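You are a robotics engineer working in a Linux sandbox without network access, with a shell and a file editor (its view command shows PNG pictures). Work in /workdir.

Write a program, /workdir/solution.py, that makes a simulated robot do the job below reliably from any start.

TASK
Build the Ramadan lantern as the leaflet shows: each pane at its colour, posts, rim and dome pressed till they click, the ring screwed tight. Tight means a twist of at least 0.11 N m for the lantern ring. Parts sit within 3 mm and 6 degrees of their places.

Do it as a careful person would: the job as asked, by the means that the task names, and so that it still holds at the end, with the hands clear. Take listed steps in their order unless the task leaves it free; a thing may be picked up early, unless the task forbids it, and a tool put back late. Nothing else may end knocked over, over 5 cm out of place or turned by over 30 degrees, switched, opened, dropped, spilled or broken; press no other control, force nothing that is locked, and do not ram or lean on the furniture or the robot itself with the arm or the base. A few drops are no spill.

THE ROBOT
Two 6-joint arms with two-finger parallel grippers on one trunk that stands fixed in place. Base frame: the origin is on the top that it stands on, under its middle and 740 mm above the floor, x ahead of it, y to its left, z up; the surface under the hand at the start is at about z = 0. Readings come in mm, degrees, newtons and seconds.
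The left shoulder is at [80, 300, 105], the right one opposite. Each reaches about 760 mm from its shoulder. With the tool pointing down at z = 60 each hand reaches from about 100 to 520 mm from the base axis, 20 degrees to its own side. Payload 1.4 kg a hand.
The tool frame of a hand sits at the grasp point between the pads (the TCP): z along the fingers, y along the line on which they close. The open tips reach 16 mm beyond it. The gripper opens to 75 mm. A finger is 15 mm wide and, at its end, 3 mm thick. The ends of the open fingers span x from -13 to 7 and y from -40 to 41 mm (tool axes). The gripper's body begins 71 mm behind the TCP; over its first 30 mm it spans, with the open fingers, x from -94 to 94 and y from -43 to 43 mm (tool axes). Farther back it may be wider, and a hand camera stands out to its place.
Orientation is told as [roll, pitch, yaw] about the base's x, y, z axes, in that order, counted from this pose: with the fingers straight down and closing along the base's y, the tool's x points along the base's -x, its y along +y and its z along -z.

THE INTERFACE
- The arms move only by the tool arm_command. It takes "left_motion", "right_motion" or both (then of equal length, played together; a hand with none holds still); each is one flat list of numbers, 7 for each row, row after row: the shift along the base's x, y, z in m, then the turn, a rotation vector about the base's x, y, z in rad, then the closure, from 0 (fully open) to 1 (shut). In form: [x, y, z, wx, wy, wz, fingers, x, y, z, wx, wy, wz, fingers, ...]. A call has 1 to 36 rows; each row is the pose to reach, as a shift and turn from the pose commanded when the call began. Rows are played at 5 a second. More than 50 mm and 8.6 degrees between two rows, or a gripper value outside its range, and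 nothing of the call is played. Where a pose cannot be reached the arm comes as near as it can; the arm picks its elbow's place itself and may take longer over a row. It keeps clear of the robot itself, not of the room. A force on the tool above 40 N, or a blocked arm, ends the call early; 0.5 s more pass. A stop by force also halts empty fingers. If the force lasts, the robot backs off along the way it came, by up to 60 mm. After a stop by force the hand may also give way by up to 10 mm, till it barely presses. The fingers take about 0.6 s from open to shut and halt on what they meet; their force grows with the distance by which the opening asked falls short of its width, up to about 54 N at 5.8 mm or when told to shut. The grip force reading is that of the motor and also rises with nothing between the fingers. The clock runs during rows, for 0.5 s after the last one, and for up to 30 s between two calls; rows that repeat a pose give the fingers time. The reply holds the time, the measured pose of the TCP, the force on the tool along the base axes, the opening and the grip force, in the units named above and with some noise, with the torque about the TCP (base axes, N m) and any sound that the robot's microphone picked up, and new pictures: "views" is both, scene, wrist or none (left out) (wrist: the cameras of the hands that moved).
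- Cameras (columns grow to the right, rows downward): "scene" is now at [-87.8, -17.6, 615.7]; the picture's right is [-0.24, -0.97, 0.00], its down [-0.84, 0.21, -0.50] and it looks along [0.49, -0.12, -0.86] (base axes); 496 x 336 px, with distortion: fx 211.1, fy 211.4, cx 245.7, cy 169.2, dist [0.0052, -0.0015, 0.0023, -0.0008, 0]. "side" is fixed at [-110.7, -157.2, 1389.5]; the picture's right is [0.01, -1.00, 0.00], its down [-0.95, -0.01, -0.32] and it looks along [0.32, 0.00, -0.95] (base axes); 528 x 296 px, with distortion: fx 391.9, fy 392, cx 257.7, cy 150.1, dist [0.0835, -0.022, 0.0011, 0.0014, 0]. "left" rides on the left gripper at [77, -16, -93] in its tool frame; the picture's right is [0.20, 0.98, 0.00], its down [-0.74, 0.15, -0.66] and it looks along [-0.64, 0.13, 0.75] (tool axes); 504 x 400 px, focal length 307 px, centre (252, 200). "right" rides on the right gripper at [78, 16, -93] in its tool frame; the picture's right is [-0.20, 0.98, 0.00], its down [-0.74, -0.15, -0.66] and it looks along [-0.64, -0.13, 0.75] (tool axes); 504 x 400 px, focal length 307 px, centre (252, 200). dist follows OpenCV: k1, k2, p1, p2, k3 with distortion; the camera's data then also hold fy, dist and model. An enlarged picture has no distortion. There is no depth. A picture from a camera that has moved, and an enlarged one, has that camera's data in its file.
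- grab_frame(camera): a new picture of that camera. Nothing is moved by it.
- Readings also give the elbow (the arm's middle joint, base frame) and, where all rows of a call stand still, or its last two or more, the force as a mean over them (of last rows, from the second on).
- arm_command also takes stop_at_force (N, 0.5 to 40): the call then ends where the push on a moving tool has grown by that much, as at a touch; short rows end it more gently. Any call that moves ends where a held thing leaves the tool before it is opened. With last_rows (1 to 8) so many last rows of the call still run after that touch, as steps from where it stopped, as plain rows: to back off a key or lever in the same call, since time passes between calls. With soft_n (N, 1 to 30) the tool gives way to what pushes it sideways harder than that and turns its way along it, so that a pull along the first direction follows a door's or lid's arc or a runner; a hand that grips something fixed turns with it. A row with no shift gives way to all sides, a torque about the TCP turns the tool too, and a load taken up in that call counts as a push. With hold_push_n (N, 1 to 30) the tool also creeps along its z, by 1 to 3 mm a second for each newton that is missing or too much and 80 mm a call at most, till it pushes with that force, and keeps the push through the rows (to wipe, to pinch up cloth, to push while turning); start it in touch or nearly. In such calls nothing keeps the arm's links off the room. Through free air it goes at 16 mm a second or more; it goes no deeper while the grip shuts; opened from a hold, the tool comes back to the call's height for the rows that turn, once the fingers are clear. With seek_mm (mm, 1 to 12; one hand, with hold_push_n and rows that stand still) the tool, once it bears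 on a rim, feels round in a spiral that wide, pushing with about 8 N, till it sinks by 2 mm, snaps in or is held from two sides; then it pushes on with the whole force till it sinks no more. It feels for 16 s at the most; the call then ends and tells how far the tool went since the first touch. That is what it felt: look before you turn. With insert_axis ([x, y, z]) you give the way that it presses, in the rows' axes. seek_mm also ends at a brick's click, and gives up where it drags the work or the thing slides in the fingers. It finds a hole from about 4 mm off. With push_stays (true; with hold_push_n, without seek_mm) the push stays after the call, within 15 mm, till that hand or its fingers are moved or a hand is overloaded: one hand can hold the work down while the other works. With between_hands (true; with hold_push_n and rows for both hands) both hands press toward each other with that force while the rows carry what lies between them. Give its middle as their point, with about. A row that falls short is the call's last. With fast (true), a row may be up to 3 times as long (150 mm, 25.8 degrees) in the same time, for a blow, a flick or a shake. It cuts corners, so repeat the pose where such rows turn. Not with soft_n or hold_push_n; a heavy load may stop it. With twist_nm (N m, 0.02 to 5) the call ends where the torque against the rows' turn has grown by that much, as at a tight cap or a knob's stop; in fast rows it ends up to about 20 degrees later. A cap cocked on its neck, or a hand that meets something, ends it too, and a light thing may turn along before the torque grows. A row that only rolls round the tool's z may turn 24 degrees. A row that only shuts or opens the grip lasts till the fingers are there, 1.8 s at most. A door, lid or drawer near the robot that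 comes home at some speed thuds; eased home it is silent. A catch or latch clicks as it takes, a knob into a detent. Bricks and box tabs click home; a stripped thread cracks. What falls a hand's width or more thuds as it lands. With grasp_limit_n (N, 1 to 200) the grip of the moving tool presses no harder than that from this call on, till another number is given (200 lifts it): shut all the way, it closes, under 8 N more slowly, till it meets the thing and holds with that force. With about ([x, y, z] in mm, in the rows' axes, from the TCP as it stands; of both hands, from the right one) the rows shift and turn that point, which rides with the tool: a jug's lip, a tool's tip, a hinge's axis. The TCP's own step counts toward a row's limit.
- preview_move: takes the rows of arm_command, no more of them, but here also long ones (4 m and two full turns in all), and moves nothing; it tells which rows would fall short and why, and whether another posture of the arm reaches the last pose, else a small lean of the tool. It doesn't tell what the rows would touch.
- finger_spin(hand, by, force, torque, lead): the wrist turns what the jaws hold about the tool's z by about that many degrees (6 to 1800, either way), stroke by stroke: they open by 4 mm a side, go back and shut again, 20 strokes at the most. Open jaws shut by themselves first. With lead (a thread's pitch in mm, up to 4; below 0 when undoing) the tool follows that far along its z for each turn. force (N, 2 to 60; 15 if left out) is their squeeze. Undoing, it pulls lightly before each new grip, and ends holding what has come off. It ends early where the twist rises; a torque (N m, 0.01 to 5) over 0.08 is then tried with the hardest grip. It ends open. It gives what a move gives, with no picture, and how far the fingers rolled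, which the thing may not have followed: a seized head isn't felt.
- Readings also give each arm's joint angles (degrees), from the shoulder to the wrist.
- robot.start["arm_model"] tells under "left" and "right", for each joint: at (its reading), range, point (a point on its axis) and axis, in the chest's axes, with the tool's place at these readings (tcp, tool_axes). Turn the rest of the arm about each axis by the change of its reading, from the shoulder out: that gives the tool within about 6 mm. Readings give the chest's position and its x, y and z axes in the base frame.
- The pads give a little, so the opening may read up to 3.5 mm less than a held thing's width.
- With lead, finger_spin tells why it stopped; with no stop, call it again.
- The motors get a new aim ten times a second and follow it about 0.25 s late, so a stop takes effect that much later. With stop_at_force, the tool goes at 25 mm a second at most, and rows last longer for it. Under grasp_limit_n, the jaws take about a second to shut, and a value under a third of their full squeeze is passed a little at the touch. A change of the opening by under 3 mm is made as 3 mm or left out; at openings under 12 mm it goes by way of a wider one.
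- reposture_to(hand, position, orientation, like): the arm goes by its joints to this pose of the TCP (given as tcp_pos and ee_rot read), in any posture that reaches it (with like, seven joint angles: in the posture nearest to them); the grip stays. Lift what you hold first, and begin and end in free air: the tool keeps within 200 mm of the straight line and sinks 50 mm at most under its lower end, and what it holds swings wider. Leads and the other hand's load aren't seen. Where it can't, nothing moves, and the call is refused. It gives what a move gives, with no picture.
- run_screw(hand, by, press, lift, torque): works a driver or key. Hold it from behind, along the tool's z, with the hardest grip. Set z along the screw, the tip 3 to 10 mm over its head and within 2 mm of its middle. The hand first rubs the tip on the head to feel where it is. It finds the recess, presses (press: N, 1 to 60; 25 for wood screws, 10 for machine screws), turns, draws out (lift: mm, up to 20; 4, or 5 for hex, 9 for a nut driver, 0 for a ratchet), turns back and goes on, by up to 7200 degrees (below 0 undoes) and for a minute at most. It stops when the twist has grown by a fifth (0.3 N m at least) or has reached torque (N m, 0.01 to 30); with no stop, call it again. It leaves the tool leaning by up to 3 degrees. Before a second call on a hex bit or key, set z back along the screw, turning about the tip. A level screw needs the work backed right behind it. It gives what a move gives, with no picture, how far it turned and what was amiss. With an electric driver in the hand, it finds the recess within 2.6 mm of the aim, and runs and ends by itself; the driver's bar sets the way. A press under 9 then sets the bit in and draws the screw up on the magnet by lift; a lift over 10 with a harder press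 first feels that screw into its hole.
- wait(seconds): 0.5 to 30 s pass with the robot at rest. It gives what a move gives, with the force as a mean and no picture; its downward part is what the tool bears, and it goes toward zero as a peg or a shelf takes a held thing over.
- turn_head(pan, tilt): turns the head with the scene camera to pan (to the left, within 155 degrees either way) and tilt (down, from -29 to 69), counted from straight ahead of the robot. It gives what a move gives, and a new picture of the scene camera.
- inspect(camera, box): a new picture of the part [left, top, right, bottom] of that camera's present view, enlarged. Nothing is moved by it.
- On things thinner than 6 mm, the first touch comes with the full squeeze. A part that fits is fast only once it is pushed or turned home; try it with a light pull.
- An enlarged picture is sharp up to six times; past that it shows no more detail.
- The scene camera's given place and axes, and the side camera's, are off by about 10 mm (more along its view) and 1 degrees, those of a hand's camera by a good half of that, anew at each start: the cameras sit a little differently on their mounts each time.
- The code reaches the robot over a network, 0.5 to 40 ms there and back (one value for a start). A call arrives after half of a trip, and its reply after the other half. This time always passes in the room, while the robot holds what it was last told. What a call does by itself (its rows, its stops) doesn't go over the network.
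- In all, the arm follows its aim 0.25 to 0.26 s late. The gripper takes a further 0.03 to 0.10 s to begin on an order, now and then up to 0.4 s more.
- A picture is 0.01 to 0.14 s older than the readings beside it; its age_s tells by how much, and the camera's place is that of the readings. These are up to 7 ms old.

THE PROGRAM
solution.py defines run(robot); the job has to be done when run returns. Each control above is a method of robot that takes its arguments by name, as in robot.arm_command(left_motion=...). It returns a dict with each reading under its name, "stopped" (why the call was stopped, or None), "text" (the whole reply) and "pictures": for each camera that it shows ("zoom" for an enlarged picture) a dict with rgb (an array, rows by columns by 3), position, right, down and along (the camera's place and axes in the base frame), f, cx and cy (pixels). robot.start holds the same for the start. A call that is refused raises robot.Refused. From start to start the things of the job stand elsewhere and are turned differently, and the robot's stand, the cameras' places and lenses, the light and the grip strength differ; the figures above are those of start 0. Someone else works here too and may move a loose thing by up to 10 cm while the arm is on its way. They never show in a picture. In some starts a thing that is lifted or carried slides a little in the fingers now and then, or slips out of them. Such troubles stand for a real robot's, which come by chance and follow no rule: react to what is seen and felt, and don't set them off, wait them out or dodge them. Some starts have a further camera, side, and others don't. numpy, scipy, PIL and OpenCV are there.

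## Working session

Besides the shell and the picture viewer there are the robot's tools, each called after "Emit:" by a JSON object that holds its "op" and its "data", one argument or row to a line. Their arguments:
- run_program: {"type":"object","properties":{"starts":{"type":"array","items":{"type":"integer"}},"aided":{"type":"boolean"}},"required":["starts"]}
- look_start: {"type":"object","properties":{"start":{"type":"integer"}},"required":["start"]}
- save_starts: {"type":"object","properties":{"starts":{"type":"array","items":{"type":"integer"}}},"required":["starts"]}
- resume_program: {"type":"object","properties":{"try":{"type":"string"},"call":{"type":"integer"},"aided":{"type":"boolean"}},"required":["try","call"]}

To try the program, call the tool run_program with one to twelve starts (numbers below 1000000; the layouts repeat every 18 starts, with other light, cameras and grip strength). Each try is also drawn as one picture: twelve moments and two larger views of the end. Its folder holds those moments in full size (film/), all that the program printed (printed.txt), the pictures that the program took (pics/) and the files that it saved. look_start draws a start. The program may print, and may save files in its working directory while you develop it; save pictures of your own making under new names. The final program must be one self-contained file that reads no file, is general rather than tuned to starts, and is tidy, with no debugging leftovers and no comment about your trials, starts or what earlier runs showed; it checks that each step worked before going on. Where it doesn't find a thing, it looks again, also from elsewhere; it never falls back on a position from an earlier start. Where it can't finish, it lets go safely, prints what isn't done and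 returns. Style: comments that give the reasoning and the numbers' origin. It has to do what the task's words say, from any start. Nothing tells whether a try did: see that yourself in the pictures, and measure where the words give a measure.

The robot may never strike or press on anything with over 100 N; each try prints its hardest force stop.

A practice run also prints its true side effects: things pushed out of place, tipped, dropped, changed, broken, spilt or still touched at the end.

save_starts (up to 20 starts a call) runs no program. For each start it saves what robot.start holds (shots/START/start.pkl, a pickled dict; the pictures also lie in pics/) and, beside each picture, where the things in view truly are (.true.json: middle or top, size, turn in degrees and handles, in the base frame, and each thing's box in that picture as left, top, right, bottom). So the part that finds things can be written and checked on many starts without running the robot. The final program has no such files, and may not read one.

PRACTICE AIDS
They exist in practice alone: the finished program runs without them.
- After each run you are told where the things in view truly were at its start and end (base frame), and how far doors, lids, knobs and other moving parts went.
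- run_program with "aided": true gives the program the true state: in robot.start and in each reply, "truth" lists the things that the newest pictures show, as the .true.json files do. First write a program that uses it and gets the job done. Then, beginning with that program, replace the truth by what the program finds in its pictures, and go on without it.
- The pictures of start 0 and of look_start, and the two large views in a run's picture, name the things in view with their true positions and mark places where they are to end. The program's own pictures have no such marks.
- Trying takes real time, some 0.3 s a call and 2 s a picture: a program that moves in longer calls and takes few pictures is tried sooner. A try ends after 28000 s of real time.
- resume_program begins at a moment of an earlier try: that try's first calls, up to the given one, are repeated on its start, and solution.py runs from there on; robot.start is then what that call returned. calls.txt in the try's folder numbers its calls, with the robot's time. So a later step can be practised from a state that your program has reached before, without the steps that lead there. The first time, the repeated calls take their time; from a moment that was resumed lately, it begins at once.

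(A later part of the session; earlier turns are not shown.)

```bash
cd /workdir && cat dev/cell.py dev/find.py
```

```text
# ---------------------------------------------------------------- the robot as a whole, and its calibration

MAST = [Piece(None, lathe([(45, 0), (45, 25)], 8), rough=True), Piece(None, block((-22, 22), (-22, 22), (0, 700)), rough=True)]


class Cell:
    """The robot, what it knows of the room, and the pictures by which it has measured its own errors."""

    def __init__(self, robot):
        self.robot, self.things = robot, [Thing('mast', MAST, shifted(-10), 5.0)]
        self.arms = {hand: Arm(self, hand) for hand in SIDE}
        self.left, self.right = self.arms.values()
        self.left.other, self.right.other = self.right, self.left
        self.lens = dict(robot.start['pictures'])
        self.base = Thing('base', base_model(['glass'] * 6), turns=6)
        self.things.append(self.base)
        self.walls, self.racks, self.parts, self.site = [], [], [], None     # the site is where the base is to stand
        self.floor = 100.0      # until the table has been searched, the hands stay above anything on it
        self.head_error, self.sightings, self.marks = np.zeros(6), [], []

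    def obstacles(self):
        return [t for t in self.things + self.walls if t.T is not None and t not in (self.left.held, self.right.held)]

    def nearest_arm(self, thing):
        return min(self.arms.values(), key=lambda arm: norm(thing.T[:3, 3] - arm.shoulder))

    def parts_in(self, holder):
        return [t for t in self.things if t.holder is holder]

    def put(self, thing, T):
        """Note where a thing is; what stands in it goes with it."""
        thing.T = T
        for part in self.parts_in(thing):
            part.T = None if T is None else T @ part.seat

    def set_in(self, part, holder, seat):
        part.holder, part.seat, part.T = holder, seat, holder.T @ seat

    def whole(self, thing):
        """The model of a thing with all that stands in it."""
        return thing.model + [q.placed(part.seat) for part in self.parts_in(thing) for q in part.model]

    def call(self, control, **arguments):
        try:
            reply = getattr(self.robot, control)(**arguments)
        except self.robot.Refused as refusal:
            raise Trouble('%s was refused: %s' % (control, refusal))
        for arm in self.arms.values() if 'left_tcp_pos' in reply else ():
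            arm.take(reply)
            if arm.held:
                arm.held.T = arm.T @ arm.grip
                arm.held.clicked |= 'snap' in str(reply.get('heard'))
        return reply

    def camera(self, name):
        if name == 'scene':
            return camera_pose(self.lens[name]) @ small(self.head_error)
        return self.arms[name].camera(self.arms[name].joints)

    def look(self, name, points=None, border=8.0, box=None):
        """A picture from this camera, enlarged (up to six times) so that it just shows the points."""
        lens = self.lens[name]
        size = np.array(lens['rgb'].shape[1::-1])
        if points is not None:
            d = apply(inv(self.camera(name)), points)
            depth = np.maximum(d[:, 2:], 30.0)
            low = np.clip((lens['f'] * (d[:, :2] - border) / depth).min(0) + (lens['cx'], lens['cy']), 0, size)
            high = np.clip((lens['f'] * (d[:, :2] + border) / depth).max(0) + (lens['cx'], lens['cy']), 0, size)
            half = size * np.clip(((high - low) / size).max(), 1 / 6, 1) / 2
            middle = np.clip((low + high) / 2, half, size - half)
            box = np.r_[middle - half, middle + half]
        box = [int(round(x)) for x in ((0, 0, *size) if box is None else box)]
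        pic = self.call('inspect', camera=name, box=box)['pictures']['zoom']
        if name != 'scene':     # the camera's place has more digits than the tool's reading
            arm = self.arms[name]
            arm.q = ik(name, camera_pose(pic) @ inv(arm.mount))
            if arm.held:
                arm.held.T = arm.T @ arm.grip
        blockers = [b for a in self.arms.values()
                    for b in arm_blockers(a.hand, a.joints, a.width)[-1 if a.hand == name else 0:]]
        view = View(pic, self.camera(name), blockers)
        view.name = name
        view.readings = None if name == 'scene' else (arm.q, arm.lag, weight_torques(name, arm.q) - arm.push)
        return view

    def posed(self, name, readings, errors):
        """Where a camera was at these readings, if the robot has these errors."""
        if name == 'scene':
            return camera_pose(self.lens[name]) @ small(errors[name])
        q, lag, load = readings
        return self.arms[name].camera(q + misreading(errors[name], lag, load), errors[name])

    def sight(self, view, found, mark):
        """Keep a fitted pose for the calibration: that of a numbered flat thing, or (None) of the hand's own fingers."""
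        floor = np.r_[[0.3] * 3, [0.001] * 3]
        weights = np.linalg.cholesky(np.linalg.inv(0.3 * found.cov + np.diag(floor ** 2))).T
        self.sightings.append((view.name, view.readings, inv(view.T) @ found.T, weights, mark))

    def calibrate(self):
        """Find the errors of both arms and the head, and the marks' places, that agree best with all sightings."""
        def unpack(x):
            return {'left': x[:24], 'right': x[24:48], 'scene': x[48:54]}, x[54:].reshape(-1, 3)

        def misfit(x, sighting):
            errors, marks = unpack(x)
            name, readings, seen, weights, mark = sighting
            if mark is None:
                off = inv(self.arms[name].mount @ small(errors[name][18:]) @ seen)
            else:
                off = inv(self.posed(name, readings, errors) @ seen) @ shifted(*marks[mark][:2]) @ rz(marks[mark][2])
            return weights @ (sixes(off) * np.r_[1, 1, 1, np.radians([1, 1, 1])])

        x = np.r_[self.left.errors, self.right.errors, self.head_error, np.ravel(self.marks)]
        guess = np.r_[ERRORS, ERRORS, np.zeros(6), x[54:]]
        spread = np.r_[SPREAD, SPREAD, 8, 8, 15, 1, 1, 1, np.full(len(x) - 54, 1e3)]
        own = {'left': range(24), 'right': range(24, 48), 'scene': range(48, 54)}
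        for _ in range(3):
            H, g = np.diag(spread ** -2.0), (guess - x) / spread ** 2
            for sighting in self.sightings:
                mark = sighting[-1]
                used = [*own[sighting[0]], *([] if mark is None else range(54 + 3 * mark, 57 + 3 * mark))]
                r = misfit(x, sighting)
                J = np.array([misfit(x + 1e-3 * np.eye(len(x))[k], sighting) - r for k in used]).T / 1e-3
                trust = 1 / (1 + r @ r / 100) if len(self.sightings) > 8 else 1.0
                H[np.ix_(used, used)] += trust * J.T @ J
                g[used] -= trust * J.T @ r
            x = x + np.linalg.solve(H, g)
        errors, marks = unpack(x)
        self.left.errors, self.right.errors, self.head_error, self.marks = *errors.values(), list(marks)
        return [norm(misfit(x, sighting)) for sighting in self.sightings]


def measure_fingers(cell, arm):
    """See where the open fingers are in the hand's own camera, which ties that camera to the fingertips."""
    view = cell.look(arm.hand, box=(126, 60, 378, 260))
    view.blockers = []
    model = hand_model(round(arm.width))
    found = fit([view], model, arm.T, 6, 0.5, search=16, reach=5)
    found = fit([view], model, found.T, 3, 0.5)
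    if found.good(0.7):
        cell.sight(view, found, None)
    return found.good(0.7)


def calibrate_arm(cell, arm, count):
    """Look at the base from postures as unlike as possible, and learn the arm's errors as the views come in."""
    base, visited, seen, fingers, fresh = cell.base, [arm.joints], 0, False, arm.slack > 0
    arm.closure = 0.0
    for _ in range(2 * count):
        choices = viewpoints(arm, apply(base.T, (0, 0, 20)), (190, 400))
        if seen >= count or not len(choices):
            break
        unlike = cdist(choices, visited).min(1)
        visited.append(choices[np.argmax(unlike) if seen else np.argmin(np.abs(unlike - 30))])
        try:
            arm.travel(visited[-1])
        except Trouble:
            continue
        fingers = fingers or measure_fingers(cell, arm)
        doubt = 45.0 if fresh and seen < 3 else 15.0
        view, blockers = cell.look(arm.hand, apply(base.T, base.points), doubt), others(cell, base)
        found = fit([view], base.model, base.T, doubt, doubt / 7, doubt, blockers=blockers, reach=7)
        found = fit([view], base.model, found.T, 10, 3, blockers=blockers)
        if found.good(0.55, 80):
            seen += 1
            cell.sight(view, found, len(cell.marks) - 1)
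            cell.calibrate()
            base.T = shifted(*cell.marks[-1][:2]) @ rz(cell.marks[-1][2])
        note('calib', arm.hand, arm.joints, found.share, found.count, cell.marks[-1], view=view, items=[(base.model, found.T)])
    if seen < 3 or not fingers:
        raise Trouble('the %s hand cannot be calibrated' % arm.hand)
    arm.slack = 0.0


def calibrate(cell, count):
    """Have all three cameras look at the base where it now stands."""
    base = cell.base
    overlook(cell)
    found = glance(cell, 'scene', base, search=25, shift=20, tilt=2)
    if not found.good(0.5, 80):
        raise Trouble('the base is not where it was')
    cell.marks.append(np.r_[base.T[:2, 3], heading(base.T[:, 0])])
    cell.sight(found.view, fit([found.view], base.model, found.T, 10, 2), len(cell.marks) - 1)
    try:
        for arm in cell.arms.values():
            calibrate_arm(cell, arm, count)
    except Trouble:
        # The base may have been moved between two views, which would spoil the sums.
        cell.marks.pop()
        cell.sightings = [s for s in cell.sightings if s[-1] != len(cell.marks)]
        raise
    note('calibrated', np.array(cell.calibrate()), cell.head_error, cell.left.errors[:6], cell.right.errors[:6])


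# ---------------------------------------------------------------- finding things on the table

TABLE = block(np.arange(92, 560, 4), np.arange(-780, 720, 4), (0,))     # all that either arm can reach
OVERLOOK = np.array([0, -22, 62, 80, 0, 0.0])       # the hand high up, out of the head's sight of the table


class Pattern:
    """A thing in one of the ways that it rests on the table, for a search over all places and turns."""

    def __init__(self, model, rest, period):
        self.model = [Piece(q.colour, q.points, q.normal) for q in model if q.colour in MATERIALS.keys() - {'gap', 'bore'}]
        points = apply(rest, np.vstack([q.points for q in model]))
        self.rest, self.height, self.radius = rest, points[:, 2].max(), np.linalg.norm(points[:, :2], axis=1).max()
        self.blur = np.clip(self.radius / 24, 2.0, 10.0)
        self.yaws = np.linspace(0, period, math.ceil(np.radians(period) * self.radius / (2.5 * self.blur)), endpoint=False)

    @functools.lru_cache(2000)
    def probes(self, slope, yaw):
        """Points just inside and outside its outline, and their colours, for an eye that looks along x and so far down."""
        eye = shifted(z=self.height / 2) @ ry(90 + slope) @ rz(-90) @ shifted(z=-600)
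        scale = min(1.5, 140 / math.hypot(self.radius, self.height / 2))
        view = View({'rgb': np.zeros((8, 8, 3)), 'f': 600 * scale, 'cx': 160, 'cy': 160}, eye)
        view.h = view.w = 320
        T = rz(yaw) @ self.rest
        spots, n, colours = outline(view, self.model, T)
        some = np.linspace(0, len(spots) - 1, min(len(spots), 60)).astype(int)
        spots, out = apply(T, spots[some]), self.blur * n[some] @ view.R[:, :2].T
        return np.stack([spots - out, spots + 1.4 * out]), colours[some]

    def search(self, view, spots, blockers):
        """The best score (0 to 1) at each of these spots of the table, and the yaw that gives it."""
        scores, yaws = np.zeros((2, len(spots)))
        middle = spots + Z * self.height / 2
        shown = np.flatnonzero(view.inside(view.project(middle)) & (view.depth(middle) > 80))
        if not len(shown):
            return scores, yaws
        k = view.f / np.median(view.depth(middle[shown]))
        free = 1 - view.mask([apply(T, q.points) for model, T in view.blockers + blockers for q in model], k).astype(np.float32)
        free[[0, -1]] = free[:, [0, -1]] = 0
        around = cv2.blur(view.map(self.model[0].colour) * free, (int(1.5 * min(self.radius, 60) * k) + 1,) * 2)
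        shown = shown[sample(around, view.project(middle[shown])) > 0.1]
        ray = middle[shown] - view.o
        bearing = np.degrees(np.arctan2(ray[:, 1], ray[:, 0]))
        slopes = 12 * np.round(np.degrees(np.arctan2(-ray[:, 2], np.hypot(*ray.T[:2]))) / 12)
        maps = {c: np.dstack([cv2.GaussianBlur(view.map(c), (0, 0), 0.6 * self.blur * k), free])
                for c in {q.colour for q in self.model}}
        for slope in np.unique(slopes):
            group, bearings = shown[slopes == slope], bearing[slopes == slope]
            frames = (inv(view.T) @ shifted(*spots[group].T) @ rz(bearings))[:, :3].astype(np.float32)
            for yaw in self.yaws:
                points, colours = self.probes(slope, yaw)
                total, seen = 0, np.full(len(group), 0.25 * len(colours) + 1)      # so a mostly hidden thing scores low
                for c in set(colours):
                    d = frames[:, :, :3] @ points[:, colours == c].reshape(-1, 3).T.astype(np.float32) + frames[:, :, 3:]
                    uv = np.stack([view.c[i] + view.f * d[:, i] / np.maximum(d[:, 2], 1) for i in (0, 1)], -1)
                    inner, outer = np.split(sample(maps[c], uv), 2, axis=1)
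                    weight = inner[..., 1] * outer[..., 1]
                    total = total + np.sum(weight * np.clip(inner[..., 0] - outer[..., 0], -0.3, 1), 1)
                    seen = seen + weight.sum(1)
                better = total / seen > scores[group]
                scores[group[better]], yaws[group[better]] = (total / seen)[better], (bearings + yaw)[better]
        return scores, yaws


def candidates(cell, thing, views, rests, count=3):
    """The poses on the table at which the thing matches these views best, with their scores, best first."""
    found, own = [], [thing] + cell.parts_in(thing)
    for rest in rests:
        symmetric = thing in cell.parts and abs(rest[2, 2]) > 0.99
        pattern = Pattern(cell.whole(thing), rest, 360 / len(thing.alike) if symmetric else 360)
        spots = TABLE[np.all(TABLE[:, :2] % (4 if pattern.blur < 4 else 8) < 4, 1)]
        spots = spots[table_gaps(cell, spots, own, 1.0) > -15]
        scores, yaws = np.array([pattern.search(view, spots, others(cell, *own)) for view in views]).transpose(1, 0, 2)
        yaws, scores = yaws[scores.argmax(0), np.arange(len(spots))], scores.max(0)
        for _ in range(count):
            k = np.argmax(scores)
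            found.append((scores[k], shifted(*spots[k]) @ rz(yaws[k]) @ rest))
            scores[np.linalg.norm(spots - spots[k], axis=1) < max(25, 0.6 * pattern.radius)] = 0
    return [(score, T) for score, T in sorted(found, key=lambda f: -f[0])[:count] if score > 0.12]


def others(cell, *things):
    """What may stand in the way of a look at these things."""
    return [(t.model, t.T) for t in cell.things if t.T is not None and t not in things and t.lumps[0].colour]


def glance(cell, camera, thing, guess=None, search=12.0, shift=(10, 10, 2), tilt=(0.7, 0.7, 10), reach=3.0):
    """Fit a thing, with all that stands in it, to a new picture enlarged to where it is thought to be."""
    guess = thing.T if guess is None else guess
    model, blockers = cell.whole(thing), others(cell, thing, *cell.parts_in(thing))
    view = cell.look(camera, apply(guess, np.vstack([q.points for q in model])), search + 6)
    tilt = tilt * np.array([1, 1, 0.01 if thing.round and abs(guess[2, 2]) > 0.9 else 1])
    found = fit([view], model, guess, shift, tilt, search, pose(p=guess[:3, 3]), blockers, reach)
    found.view = view
    note('see', camera, thing.name, found.T, sixes(inv(guess) @ found.T), found.share, found.count, view=view, items=[(model, found.T)], blockers=blockers)
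    return found


def see(arm, thing, **doubt):
    """Look at a thing with this hand's camera and, if it is about where it was, put its pose right."""
    found = glance(arm.cell, arm.hand, thing, **doubt)
    if found.good(0.45):
        arm.cell.put(thing, found.T)
        thing.slack = 0.0
    return found.good(0.45)


def turn_to(arm, target, distances, ignore=()):
    """Go to the nearest posture that gives this hand's camera a clear look at the target, from above and aslant."""
    choices = viewpoints(arm, target, distances, turns=45, tilts=(0, 35))
    if len(choices):
        choices = choices[np.argsort(np.linalg.norm(choices - arm.joints, axis=1))[:25]]
        blockers = others(arm.cell, *ignore)
        covered = [hidden(eye, target + circle(12, 0, 6), blockers).sum() for eye in arm.camera(choices)[:, :3, 3]]
        arm.travel(choices[np.argmin(covered)])
    return len(choices) > 0


def look_over(arm, thing):
    """Go and see a thing as a whole before the hand comes near it."""
    near, own = 170 + thing.radius, [thing] + arm.cell.parts_in(thing)
    return not turn_to(arm, apply(thing.T, thing.middle), (near, near + 90), own) or see(arm, thing, search=20)


def overlook(cell):
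    for arm in cell.arms.values():
        if np.abs(arm.joints - OVERLOOK).max() > 8:
            arm.travel(OVERLOOK, parking=True)


def head_views(cell):
    """The whole table in eight enlarged pictures."""
    overlook(cell)
    return [cell.look('scene', block(x, (y - 200, y + 200), (0, 100)), 0)
            for x in ((120, 340), (300, 560)) for y in (-510, -170, 170, 510)]


def hand_views(cell, near):
    """Pictures from the hands of what lies behind things for the head, beginning near this point."""
    for spot in sorted(block((190, 430), (-520, -290, -60, 170, 380), (20,)), key=lambda p: norm(p - near)):
        for arm in sorted(cell.arms.values(), key=lambda arm: abs(norm(spot - arm.shoulder) - 330)):
            if not arm.held and turn_to(arm, spot, (260, 380)):
                yield [cell.look(arm.hand)]
                break


def pick_out(cell, thing, views, rests):
    """Check the likeliest places in a closer picture each, and note the thing at the one that fits best."""
    best = (0, None)
    for score, guess in candidates(cell, thing, views, rests):
        if score < best[0]:
            break
        found = glance(cell, views[0].name, thing, guess, 8, 12, (1.5, 1.5, 10), max(4, thing.radius / 18))
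        note('candidate', thing.name, score, found.share, found.count)
        if found.good(0.5, 20) and score * found.share ** 2 > best[0]:
            # The fit was free to leave the table, since the camera's place is unsure; the line of sight leads back to it.
            eye, seen, meant = found.view.o, apply(found.T, thing.middle), apply(guess, thing.middle)
            spot = eye + (seen - eye) * (meant - eye)[2] / (seen - eye)[2]
            best = (score * found.share ** 2, shifted(*spot) @ rz(np.degrees(found.x[5])) @ shifted(*-meant) @ guess)
    cell.put(thing, best[1])
    thing.slack = 3.0
    return best[1] is not None


def locate(cell, thing, views=None):
    """Search the table for a thing: with the head, and then with the hands' cameras."""
    last = TABLE.mean(0) if thing.T is None else thing.T[:3, 3]
    thing.holder = None
    cell.put(thing, None)
    floor, cell.floor = cell.floor, 100.0       # it may stand anywhere, so the hands keep above it
    try:
        if not pick_out(cell, thing, views or head_views(cell), thing.rests) \
                and not any(pick_out(cell, thing, views, thing.rests) for views in hand_views(cell, last)):
            raise Trouble('the %s is nowhere to be seen' % thing.name)
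    finally:
        cell.floor = floor


def find_wall(views, outward, offsets):
    """The wall that faces this way: it is where the table's grey meets the walls' colour."""
    line = offsets[:, None, None] * outward + np.arange(-800, 800, 10)[:, None] * np.cross(Z, outward)
    scores = 0
    for view in views:
        table, wall, beyond = (sample(view.map(colour), view.project(line + d * outward))
                               for colour, d in (('table', -4), ('wall', 4), ('wall', 16)))
        shown = view.inside(view.project(line)) & (line[..., 0] > 0)
        scores = scores + np.sum(table * np.minimum(wall, beyond) * shown, 1)
    note('wall', outward, offsets[np.argmax(scores)], scores.max())
    return Thing('wall', [Piece(None, block((0, 400), (-1000, 1000), (0, 900)))],
                 rz(heading(outward)) @ shifted(offsets[np.argmax(scores)]))


def find_room(cell, views, leaflet, slack):
    """Note the three walls and the leaflet's stand, which is taken to be solid behind the sheet."""
    cell.walls = []
    if not pick_out(cell, leaflet, [cell.look('scene')], leaflet.rests):
        raise Trouble('the leaflet is not seen')
    sheet = leaflet.points
    cell.walls = [Thing('stand', [Piece(None, np.vstack([sheet, sheet + 150 * X]))], leaflet.T)] \
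        + [find_wall(views, way, np.arange(near, 850, 2.0)) for way, near in ((X, 400), (Y, 330), (-Y, 330))]
    for wall in cell.walls:
        wall.slack = slack


def colour_scores(view, points, blockers=()):
    """How well those of the points that are in sight match each of the panes' colours."""
    points = points[~hidden(view.o, points, view.blockers + list(blockers))]
    return [sample(view.map(colour), view.project(points)).sum() / (len(points) + 1) for colour in COLOURS]


def read_marks(cell):
    """The colour of the mark at each of the base's six slots."""
    base = cell.base
    view = cell.look('scene', apply(base.T, base.points))
    mark = block((55.5, 57, 58.5), np.arange(-12, 13, 4), (BASE_TOP,))
    scores = np.array([colour_scores(view, apply(base.T @ rz(60 * k + 30), mark)) for k in range(6)])
    note('marks', scores.max(1), scores.argmax(1), np.sort(scores, 1)[:, 1])
    if scores.max(1).min() < 0.3:
        raise Trouble("the base's colour marks cannot be read")
    return [COLOURS[k] for k in scores.argmax(1)]


def match_panes(cell, rack, marks):
    """For each pane in the rack, the slot whose mark it matches; done for all together, so that each slot gets one."""
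    panes = cell.parts_in(rack)
    view = cell.look('scene', apply(rack.T, np.vstack([q.points for q in cell.whole(rack)])))
    face = block(np.arange(-17, 18, 4), (0,), np.arange(30, 99, 4))
    scores = np.array([colour_scores(view, apply(pane.T, face), others(cell, pane)) for pane in panes])
    _, slots = linear_sum_assignment(-scores[:, [COLOURS.index(colour) for colour in marks]])
    note('panes', scores.max(1), scores.argmax(1), np.sort(scores, 1)[:, 1], slots)
    if any(COLOURS[k] != marks[slot] for k, slot in zip(scores.argmax(1), slots)):
        raise Trouble("the panes' colours do not match the base's marks")
    return slots
```

```bash
cd /workdir && cat dev/parts.py dev/dbg.py dev/main.py b.sh
```

```text
# ---------------------------------------------------------------- the lantern's parts
# All sizes (mm) were measured in enlarged pictures of the parts. Each part's origin is the middle of its
# underside, and the corners of the six-sided ones lie on its x axis.

COLOURS = ('red', 'green', 'blue')
BASE_TOP, BASE_SIDE, WELL_FLOOR, WELL_SIDE = 30.4, 61.2, 16.3, 11.6     # the well is the candle's socket
SLOT_OUT, PIN_OUT, PIN_TOP = 48.9, 56.4, 38.0
PANE_HEIGHT, POST_HEIGHT, POST_PIN = 102.0, 90.0, 8.0
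RIM_PLATE, COLLAR_TOP, COLLAR_OUT = 6.0, 16.0, 36.0
KNOB_TOP, STUD_TOP, CROWN_HEIGHT = 76.5, 98.0, 12.0
RING_LOOP = 32.4
RACK_PLACES = np.arange(100, -101, -40)
RACK_FLOOR = 5.0
RING_ENTRY = 9.5        # how far above its seat the ring meets the stud's tip


def base_model(marks=()):
    model = [Piece('gold', lathe([(77, 0), (77, 5.8), (72.7, 16.4)], 6)),
             Piece('gold', lathe([(70.7, 16.4), (70.7, BASE_TOP)], 6))]
    for k, colour in enumerate(marks):
        model += [Piece(colour, block((52.85, 61.5), (-18, 18), (30.7,)), Z).placed(rz(60 * k + 30)),
                  Piece(colour, block((61.5,), (-18, 18), (18.6, 30.7)), X).placed(rz(60 * k + 30))]
    return model


def pane_model(colour):
    return [Piece(colour, block((-21, 21), (-2, 2), (0, PANE_HEIGHT)))]


def six_walls(outer, inner, bottom, top):
    return [Piece('gold', np.vstack([circle(r, z, 6, 60 * k)[:2] for r in (outer, inner) for z in (bottom, top)]))
            for k in range(6)]


def dome_model():
    profile = np.array([(49.2, 12), (52.4, 18), (48.2, 32.6), (33.5, 48.4), (13.5, 61)])
    model = [Piece('gold', lathe([(49.2, 0), profile[0]], 6)), Piece('gold', lathe(profile, 6)),
             Piece('gold', lathe([(11.9, 61), (11.9, KNOB_TOP)])),
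             Piece('gold', lathe([(2.8, KNOB_TOP), (2.8, STUD_TOP - 1), (1.8, STUD_TOP)], 16))]
    for band, size in ((1, 4.1), (2, 3.0)):     # a dark dot sits in the middle of each face of two bands
        low, high = (np.array([r * math.sqrt(0.75), 0, z]) for r, z in profile[band:band + 2])
        axes = np.array([Y, unit(high - low), np.cross(Y, unit(high - low))])
        dot = Piece('gap', circle(size, 0.3, 12) @ axes + (low + high) / 2, axes[2])
        model += [dot.placed(rz(30 + 60 * k)) for k in range(6)]
    return model


def ring_model():
    tube = apply(shifted(15.8) @ rx(90), circle(2.9, 0, 12))
    arc = Piece('gold', np.vstack([tube, apply(rz(15), tube)]))
    nut = [Piece('gold', lathe([(11.2, 0), (11.2, 11.4), (4, 17.4)], 24)),
           Piece('gold face', circle(11.1, 0), -Z), Piece('bore', circle(3.4, 0, 16), -Z)]
    return nut + [arc.placed(shifted(z=RING_LOOP) @ rx(90) @ rz(15 * k)) for k in range(24)]


POST = [Piece('brass', lathe([(5.5, 0), (5.5, POST_HEIGHT)], 24)),
        Piece('brass', lathe([(2.3, POST_HEIGHT), (2.3, 95.5), (0.8, POST_HEIGHT + POST_PIN)], 12))]
CANDLE = [Piece('wax', lathe([(11, 0), (11, 58)])), Piece('white', circle(11, 58), Z)]
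RIM = six_walls(69.25, 40.25, 0, RIM_PLATE) + six_walls(42.8, 40.25, RIM_PLATE, COLLAR_TOP)
CROWN = [Piece('teal', lathe([(12.7, 0), (17, 4.5), (17, CROWN_HEIGHT)]), rough=True),
         Piece('teal face', circle(17, CROWN_HEIGHT), Z), Piece('bore', circle(3.4, CROWN_HEIGHT, 16), Z)]
PANE_RACK = [Piece('wood', block((-32, 32), (-116.5, 116.5), (0, 22)))]
POST_RACK = [Piece('wood', block((-23.7, 23.7), (-118, 118), (0, 27.7)))]
LEAFLET = [Piece('paper', [(x + t, y, z) for y in (-212, 212) for x, z in ((0, 0), (80, 294)) for t in (0, 1)])]


# ---- dev only
import pickle, time, traceback, os, warnings; warnings.simplefilter("ignore")
np.set_printoptions(precision=2, suppress=True, linewidth=200)
DBG = dict(n=0, t0=time.time(), truth={}, time=0, calls=0, draw=True, stop=None, go_on=True)
def show(T): return np.r_[T[:3, 3], Rot.from_matrix(T[:3, :3]).as_euler('xyz', degrees=True)]
def fmt(a):
    if isinstance(a, tuple): a = np.array(a, float)
    if isinstance(a, np.ndarray): return ' '.join(str((show(a) if a.shape == (4, 4) else a).round(1 if a.size and np.abs(a).max() > 2 else 2)).split()).replace('[ ', '[').replace(' ]', ']').replace('. ', ' ')
    return '%.2f' % a if isinstance(a, float) else str(a)
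def where(e): return ' < '.join('%s:%d' % (f.name, f.lineno) for f in traceback.extract_tb(e.__traceback__)[:0:-1][:7])
def drawn(v, items, blockers=()):
    im = np.clip(v.rgb[:, :, ::-1] * 1.25, 0, 255).astype(np.uint8).copy()
    for model, T, *bl in items:
        P, n, c = outline(v, model, T, bl[0] if bl else blockers)
        if not len(P): continue
        uv = v.project(apply(T, P)); off, cl = find_edges(v, uv, n, c, 3); kk = v.f / max(60, np.median(v.depth(apply(T, P))))
        for p, o, k in zip(uv, off, cl):
            cv2.circle(im, tuple(np.round(p * 8).astype(int)), 6, (0, 255, 0) if k > 0.17 and abs(o) < max(1.2, .4 * kk) else (255, 0, 255), -1, cv2.LINE_AA, 3)
    return im
def note(*a, view=None, items=(), blockers=()):
    tag = ''
    if view is not None and DBG['draw']:
        DBG['n'] += 1; tag = '#%d@%d' % (DBG['n'], view.call)
        cv2.imwrite('v%03d.jpg' % DBG['n'], drawn(view, items, blockers), [cv2.IMWRITE_JPEG_QUALITY, 85])
    with open('log.txt', 'a') as f: print('c%d' % DBG['calls'], *map(fmt, a), tag, file=f)
_call = Cell.call
def _logged(self, control, **k):
    DBG['calls'] += 1
    t = time.time(); r = _call(self, control, **k); DBG[control] = DBG.get(control, 0) + time.time() - t; DBG['last'] = r if 'left_contact_force' in r else DBG.get('last'); DBG['time'] = r.get('time', DBG['time'])
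    if r.get('truth'):
        with open('truth.txt', 'a') as f: print(DBG['calls'], [(t['name'], t.get('centre'), t.get('yaw'), t.get('size')) for t in (r['truth']['things'] if isinstance(r['truth'], dict) else r['truth'])], file=f)
    extra = [l for l in r['text'].split('\n') if l and not l.startswith(('time', 'left_', 'right_', 'chest', 'head', 'right j', 'left j', 'stops so', 'hardest press'))]
    if control == 'arm_command' and (extra or r['stopped']) or r.get('heard'): note('  TEXT', extra)
    return r
Cell.call = _logged
_look = Cell.look
def _looked(self, *a, **k):
    v = _look(self, *a, **k); v.call = DBG['calls']; return v
Cell.look = _looked
def save_state(cell, name):
    plain = lambda o, keys: {k: getattr(o, k) for k in keys if hasattr(o, k)}
    ix = lambda t: cell.things.index(t) if t else None
    st = dict(calls=DBG['calls'], cell=dict(plain(cell, ('floor', 'head_error', 'sightings', 'marks', 'site')), lens={k: {**{a: b for a, b in v.items() if a != 'rgb'}, 'rgb': np.zeros(v['rgb'].shape[:2] + (0,))} for k, v in cell.lens.items()}),
              arms={h: dict(plain(a, ('errors', 'slack', 'lag', 'side', 'sag', 'free_sag', 'closure', 'grip', 'push', 'aim', 'mount', 'q', 'width', 'held_width')), held=ix(a.held)) for h, a in cell.arms.items()},
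              things=[dict(plain(t, ('name', 'T', 'slack', 'seat', 'place', 'home', 'clicked')), holder=ix(t.holder), colours=[q.colour for q in t.model]) for t in cell.things],
              walls=[(w.name, w.points, w.T, w.slack) for w in cell.walls])
    pickle.dump(st, open('s%04d_%s.pkl' % (DBG['calls'], name.replace(' ', '_')), 'wb'))
def load_state(cell, path):
    st = pickle.load(open(path, 'rb')); DBG['calls'] = st['calls']; cell.__dict__.update(st['cell'])
    cell.walls = [Thing(n, [Piece(None, P)], T, s) for n, P, T, s in st['walls']]
    for t, d in zip(cell.things, st['things']):
        colours = d.pop('colours'); t.__dict__.update(d); t.holder = None if d['holder'] is None else cell.things[d['holder']]
        if t is cell.base: t.model = base_model(colours[2::2])
        elif t.name.endswith('pane'): t.model = pane_model(colours[0])
    for h, a in cell.arms.items():
        a.__dict__.update(st['arms'][h]); a.held = None if a.held is None else cell.things[a.held]
class Enough(BaseException): pass
_persist = persist
def persist(cell, thing, step, tries=5):
    top = not DBG.get('depth'); DBG['depth'] = DBG.get('depth', 0) + 1
    def guarded(cell, thing):
        save_state(cell, thing.name)
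        try: return step(cell, thing)
        except Trouble: raise
        except Exception as e: note('CRASH', repr(e), where(e)); raise Trouble('CRASH ' + repr(e) + where(e))
    guarded.__name__ = getattr(step, '__name__', 'pull')
    try:
        if top and DBG['stop'] and thing.name.endswith(DBG['stop']): raise Enough
        return _persist(cell, thing, guarded, tries)
    except Trouble:
        if not (top and DBG['go_on'] and thing.name.endswith(('candle', 'pane'))): raise
        print('SKIPPED', thing.name); note('SKIPPED', thing.name); clear_hands(cell); cell.parts.remove(thing)
    finally: DBG['depth'] -= 1
def run(robot):
    import cProfile, pstats
    pr = cProfile.Profile(); cell = Cell(robot); furnish(cell); DBG['cell'] = cell
    try:
        try: pr.runcall(main, cell); print('BUILT'); note('BUILT')
        except Trouble as e: print('GAVE UP', e); note('GAVE UP', e)
        except Enough: print('ENOUGH')
        save_state(cell, 'end'); clear_hands(cell)
    except Exception as e: print('CRASH', where(e), repr(e)); note('CRASH', repr(e), where(e))
    pstats.Stats(pr, stream=open('prof.txt', 'w')).sort_stats('cumtime').print_stats(45)
    print('real %.0f sim %.0f calls %d arm %.0f pics %.0f' % (time.time() - DBG['t0'], DBG['time'], DBG['calls'], DBG.get('arm_command', 0), DBG.get('inspect', 0)))
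    if DBG['stop']: robot.turn_head(pan=150, tilt=-20)
def main(cell): build(cell)
def run(robot):
    cell = Cell(robot)
    furnish(cell)
    try:
        build(cell)
        print('The lantern is built.')
    except Trouble as trouble:
        missing = [part.name for part in cell.parts if part.holder is not cell.base]
        print('Giving up: %s. Not done: %s.' % (trouble, ', '.join(missing + ['tightening the ring'])))
    clear_hands(cell)
#!/bin/sh
cd /workdir; ./build.sh geo.py see.py body.py parts.py room.py arm.py cell.py find.py skills.py steps.py dbg.py ${1:+$1.py}
```

```bash
cd /workdir && cat dev/geo.py | head -170; cat tmp/rp.py; cat tmp/g1.py | head -50
```

```text
import contextlib
import functools
import itertools
import math

import cv2
import numpy as np
from scipy.optimize import linear_sum_assignment
from scipy.sparse.csgraph import dijkstra
from scipy.spatial import ConvexHull
from scipy.spatial.distance import cdist
from scipy.spatial.transform import Rotation as Rot

# ---------------------------------------------------------------- poses (mm, degrees, 4 x 4 matrices)

X, Y, Z = np.eye(3)


def shifted(x=0.0, y=0.0, z=0.0):
    T = np.zeros(np.broadcast(x, y, z).shape + (4, 4)) + np.eye(4)
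    T[..., 0, 3], T[..., 1, 3], T[..., 2, 3] = x, y, z
    return T


def about(i, j, degrees):
    a = np.radians(degrees)
    T = np.zeros(np.shape(a) + (4, 4)) + np.eye(4)
    T[..., i, i] = T[..., j, j] = np.cos(a)
    T[..., j, i] = np.sin(a)
    T[..., i, j] = -T[..., j, i]
    return T


def rx(a):
    return about(1, 2, a)


def ry(a):
    return about(2, 0, a)


def rz(a):
    return about(0, 1, a)


def pose(R=None, p=(0, 0, 0)):
    T = shifted(*p)
    if R is not None:
        T[:3, :3] = R[:3, :3]
    return T


def inv(T):
    return pose(T[:3, :3].T, -T[:3, :3].T @ T[:3, 3])


def apply(T, P):
    return np.asarray(P, float) @ T[:3, :3].T + T[:3, 3]


def turn(w):
    return Rot.from_rotvec(w).as_matrix()


def turn_between(A, B):
    """Rotation vector (rad, base axes) that takes the axes of A to those of B."""
    return Rot.from_matrix(B[:3, :3] @ A[:3, :3].T).as_rotvec()


def small(x):
    """The pose of a shift (mm) and a rotation vector (degrees)."""
    return pose(turn(np.radians(x[3:6])), x[:3])


def sixes(T):
    return np.r_[T[:3, 3], Rot.from_matrix(T[:3, :3]).as_rotvec(degrees=True)]


def norm(v):
    return float(np.linalg.norm(v))


def unit(v):
    return np.asarray(v, float) / max(norm(v), 1e-12)


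def wrap(a, period=360.0):
    return (a + period / 2) % period - period / 2


def heading(v):
    return math.degrees(math.atan2(v[1], v[0]))


def level(T):
    """The same place and heading, flat on the table."""
    return shifted(*T[:2, 3]) @ rz(heading(T[:, 0]))


def angle(a, b):
    return math.degrees(math.acos(np.clip(unit(a) @ unit(b), -1, 1)))


def ramp(x, lo, hi):
    return np.clip((x - lo) / (hi - lo), 0, 1)


# ---------------------------------------------------------------- the arms' kinematics
# Lengths and ranges are those of robot.start["arm_model"]. The angles are counted so that both arms
# share one chain: turn, shoulder, elbow, wrist pitch, wrist lean (0 in mid range) and roll.

SIDE = {'left': 1.0, 'right': -1.0}
LIMITS = np.array([[-148, 148], [-88, 118], [20, 175], [-88, 88], [-88, 88], [-118, 118.0]])
DOWN = ry(180.0)
WRIST = np.array([-44.0, 0.0, -166.3])
UPPER, FORE, FORE_RISE, DROP = 264.0, 245.0, 60.0, 74.0


def links(hand, q):
    """The frames of the six links; the last one is the tool's. q may be a stack of postures."""
    q = np.asarray(q, float)
    a = shifted(60, 300 * SIDE[hand], 105) @ rz(q[..., 0])
    b = a @ shifted(20) @ ry(q[..., 1])
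    c = b @ shifted(z=UPPER) @ ry(q[..., 2])
    d = c @ shifted(-FORE_RISE, 0, FORE) @ ry(q[..., 3])
    e = d @ shifted(z=DROP) @ DOWN @ rx(q[..., 4])
    return a, b, c, d, e, e @ rz(q[..., 5]) @ DOWN @ shifted(*-WRIST)


def fk(hand, q):
    return links(hand, q)[5]


def ik(hand, T):
    """Joint angles for a tool pose or a stack of them; out of reach the elbow comes out beyond its range."""
    w = T[..., :3, 3] + T[..., :3, :3] @ WRIST - [60, 300 * SIDE[hand], 105]
    q1 = np.degrees(np.arctan2(w[..., 1], w[..., 0]))
    M = rz(-q1) @ T @ DOWN
    pitch = np.arctan2(M[..., 0, 2], M[..., 2, 2])
    r = np.hypot(w[..., 0], w[..., 1]) - 20 + DROP * np.sin(pitch)
    h = w[..., 2] + DROP * np.cos(pitch)
    fore = math.hypot(FORE, FORE_RISE)
    bend = np.arccos(np.clip((r * r + h * h - UPPER ** 2 - fore ** 2) / (2 * UPPER * fore), -1, 1))
    q2 = np.arctan2(r, h) - np.arctan2(fore * np.sin(bend), UPPER + fore * np.cos(bend))
    q3 = bend + math.atan2(FORE_RISE, FORE)
    rest = [q2, q3, math.pi + pitch - q2 - q3, np.arcsin(np.clip(-M[..., 1, 2], -1, 1)),
            np.arctan2(M[..., 1, 0], M[..., 1, 1])]
    return np.stack([q1] + [np.degrees(a) for a in rest], -1)


def margin(q):
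    return np.minimum(q - LIMITS[:, 0], LIMITS[:, 1] - q).min(-1)


def jacobian(hand, q):
    """Shift of the TCP (mm) and turn of the tool (rad) for one radian of each joint."""
    frames = links(hand, q)
    tcp = frames[5][:3, 3]
    axes = [frames[0][:3, 2]] + [f[:3, 1] for f in frames[1:4]] + [frames[4][:3, 0], frames[4][:3, 2]]
    points = [f[:3, 3] for f in frames[:5]] + [frames[4][:3, 3]]
    return np.array([np.r_[np.cross(a, tcp - p), a] for a, p in zip(axes, points)]).T


# offline replay of old runs' pictures
exec(open('/workdir/dev/dv.py').read())
import re
def states(run): return sorted(glob.glob(f'/workdir/runs/{run}/s0*.pkl')+glob.glob(f'/workdir/runs/{run}/s1*.pkl'))
def state_before(run,call): return pickle.load(open([s for s in states(run) if int(os.path.basename(s)[1:5])<=call][-1],'rb'))
@functools.lru_cache(None)
def picmap(run):
    calls=[int(l.split()[0]) for l in open(f'/workdir/runs/{run}/calls.txt') if l.split()[3:4]==['inspect']]
    fs=sorted(glob.glob(f'/workdir/runs/{run}/pics/*_zoom.png'),key=lambda f:int(os.path.basename(f).split('_')[0]))
    return dict(zip(calls,fs))
def view_at(run,call,name):
    p=loadpic(picmap(run)[call]); st=state_before(run,call)
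    if name=='scene': T=camT(p)@small(st['cell']['head_error']); bl=[]
    else:
        a=st['arms'][name]; q=ik(name,camT(p)@inv(a['mount'])); j=q+misreading(a['errors'],0,weight_torques(name,q))
        T=fk(name,j)@a['mount']@small(a['errors'][18:]); bl=arm_blockers(name,j,33)[-1:]
    v=View(p,T,bl); v.raw=p['rgb']; v.name=name; return v
def P6(s):
    x=np.array(s.split(),float); return pose(Rot.from_euler('xyz',x[3:],degrees=True).as_matrix(),x[:3])
def sees(run,what):
    for l in open(f'/workdir/runs/{run}/log.txt'):
        m=re.match(r'c(\d+) see (\w+) '+what+r' \[(.*?)\] \[.*?\] ([\d.]+) (\d+) #(\d+)@(\d+)',l)
        if m: yield int(m[7]),m[2],P6(m[3]),float(m[4]),int(m[5])
RUNS=[os.path.basename(r) for r in sorted(glob.glob('/workdir/runs/039_start*'))]
_d=open('/workdir/dev/dbg.py').read(); DBG={}
exec(_d[_d.index('def load_state'):_d.index('class Enough')])
def note(*a,**k): pass
class Dummy:
    start=pickle.load(open('/workdir/shots/0/start.pkl','rb')); Refused=KeyError
def cell_at(run,call):
    cell=Cell(Dummy()); furnish(cell); load_state(cell,[s for s in states(run) if int(os.path.basename(s)[1:5])<=call][-1]); return cell
def part_named(cell,name): return [t for t in cell.things if name in t.name][0]
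exec(open('/workdir/tmp/rp.py').read())
def why(arm,q,opening,ignore):
    out={}
    for t in arm.cell.obstacles():
        if t not in ignore:
            out[t.name]=min(out.get(t.name,99),clearance(arm,q,opening,[o for o in arm.cell.obstacles() if o is not t],loaded=False,alone=True)[0])
    out['self/floor']=clearance(arm,q,opening,arm.cell.obstacles(),loaded=False,alone=True)[0]
    return [(k,round(v,1)) for k,v in sorted(out.items(),key=lambda kv:kv[1])[:3]]
def report(run,call,name):
    cell=cell_at(run,call); part=[p for p in in_order(cell) if name in p.name and p.holder is not cell.base][0]
    print('==',run,part.name,show(part.T),'base',show(cell.base.T),'place',apply(cell.base.T,part.place[:3,3]),[ (w.name,w.T[:2,3].round()) for w in cell.walls])
    for arm in cell.arms.values():
      for hold in [part.hold]+part.spare:
        P=((part.T@part.alike)[:,None]@hold.poses)
        take=ease_at(arm,P,hold.opening,[part]); g=ease_at(arm,(cell.base.T@part.place@part.alike)[:,None]@hold.poses,hold.opening,[part],15)
        print(arm.hand,'take',take.max(0).round(0),'goal',g.max(0).round(0))
        q=ik(arm.hand,P.reshape(-1,4,4)); m=arm.margin(q)
        if (m>2).any():
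            c=clearance(arm,q[m>2],hold.opening,[part],loaded=False,alone=True); k=np.argmax(c); print('    best room',c[k].round(1),q[m>2][k].round(),why(arm,q[m>2][k],hold.opening,[part]))
        else: print('    margin',m.max())
if __name__=='__main__':
    report('039_start43',580,'post'); report('039_start49',690,'post'); report('039_start36',580,'red pane'); report('039_start43',860,'ring')
```

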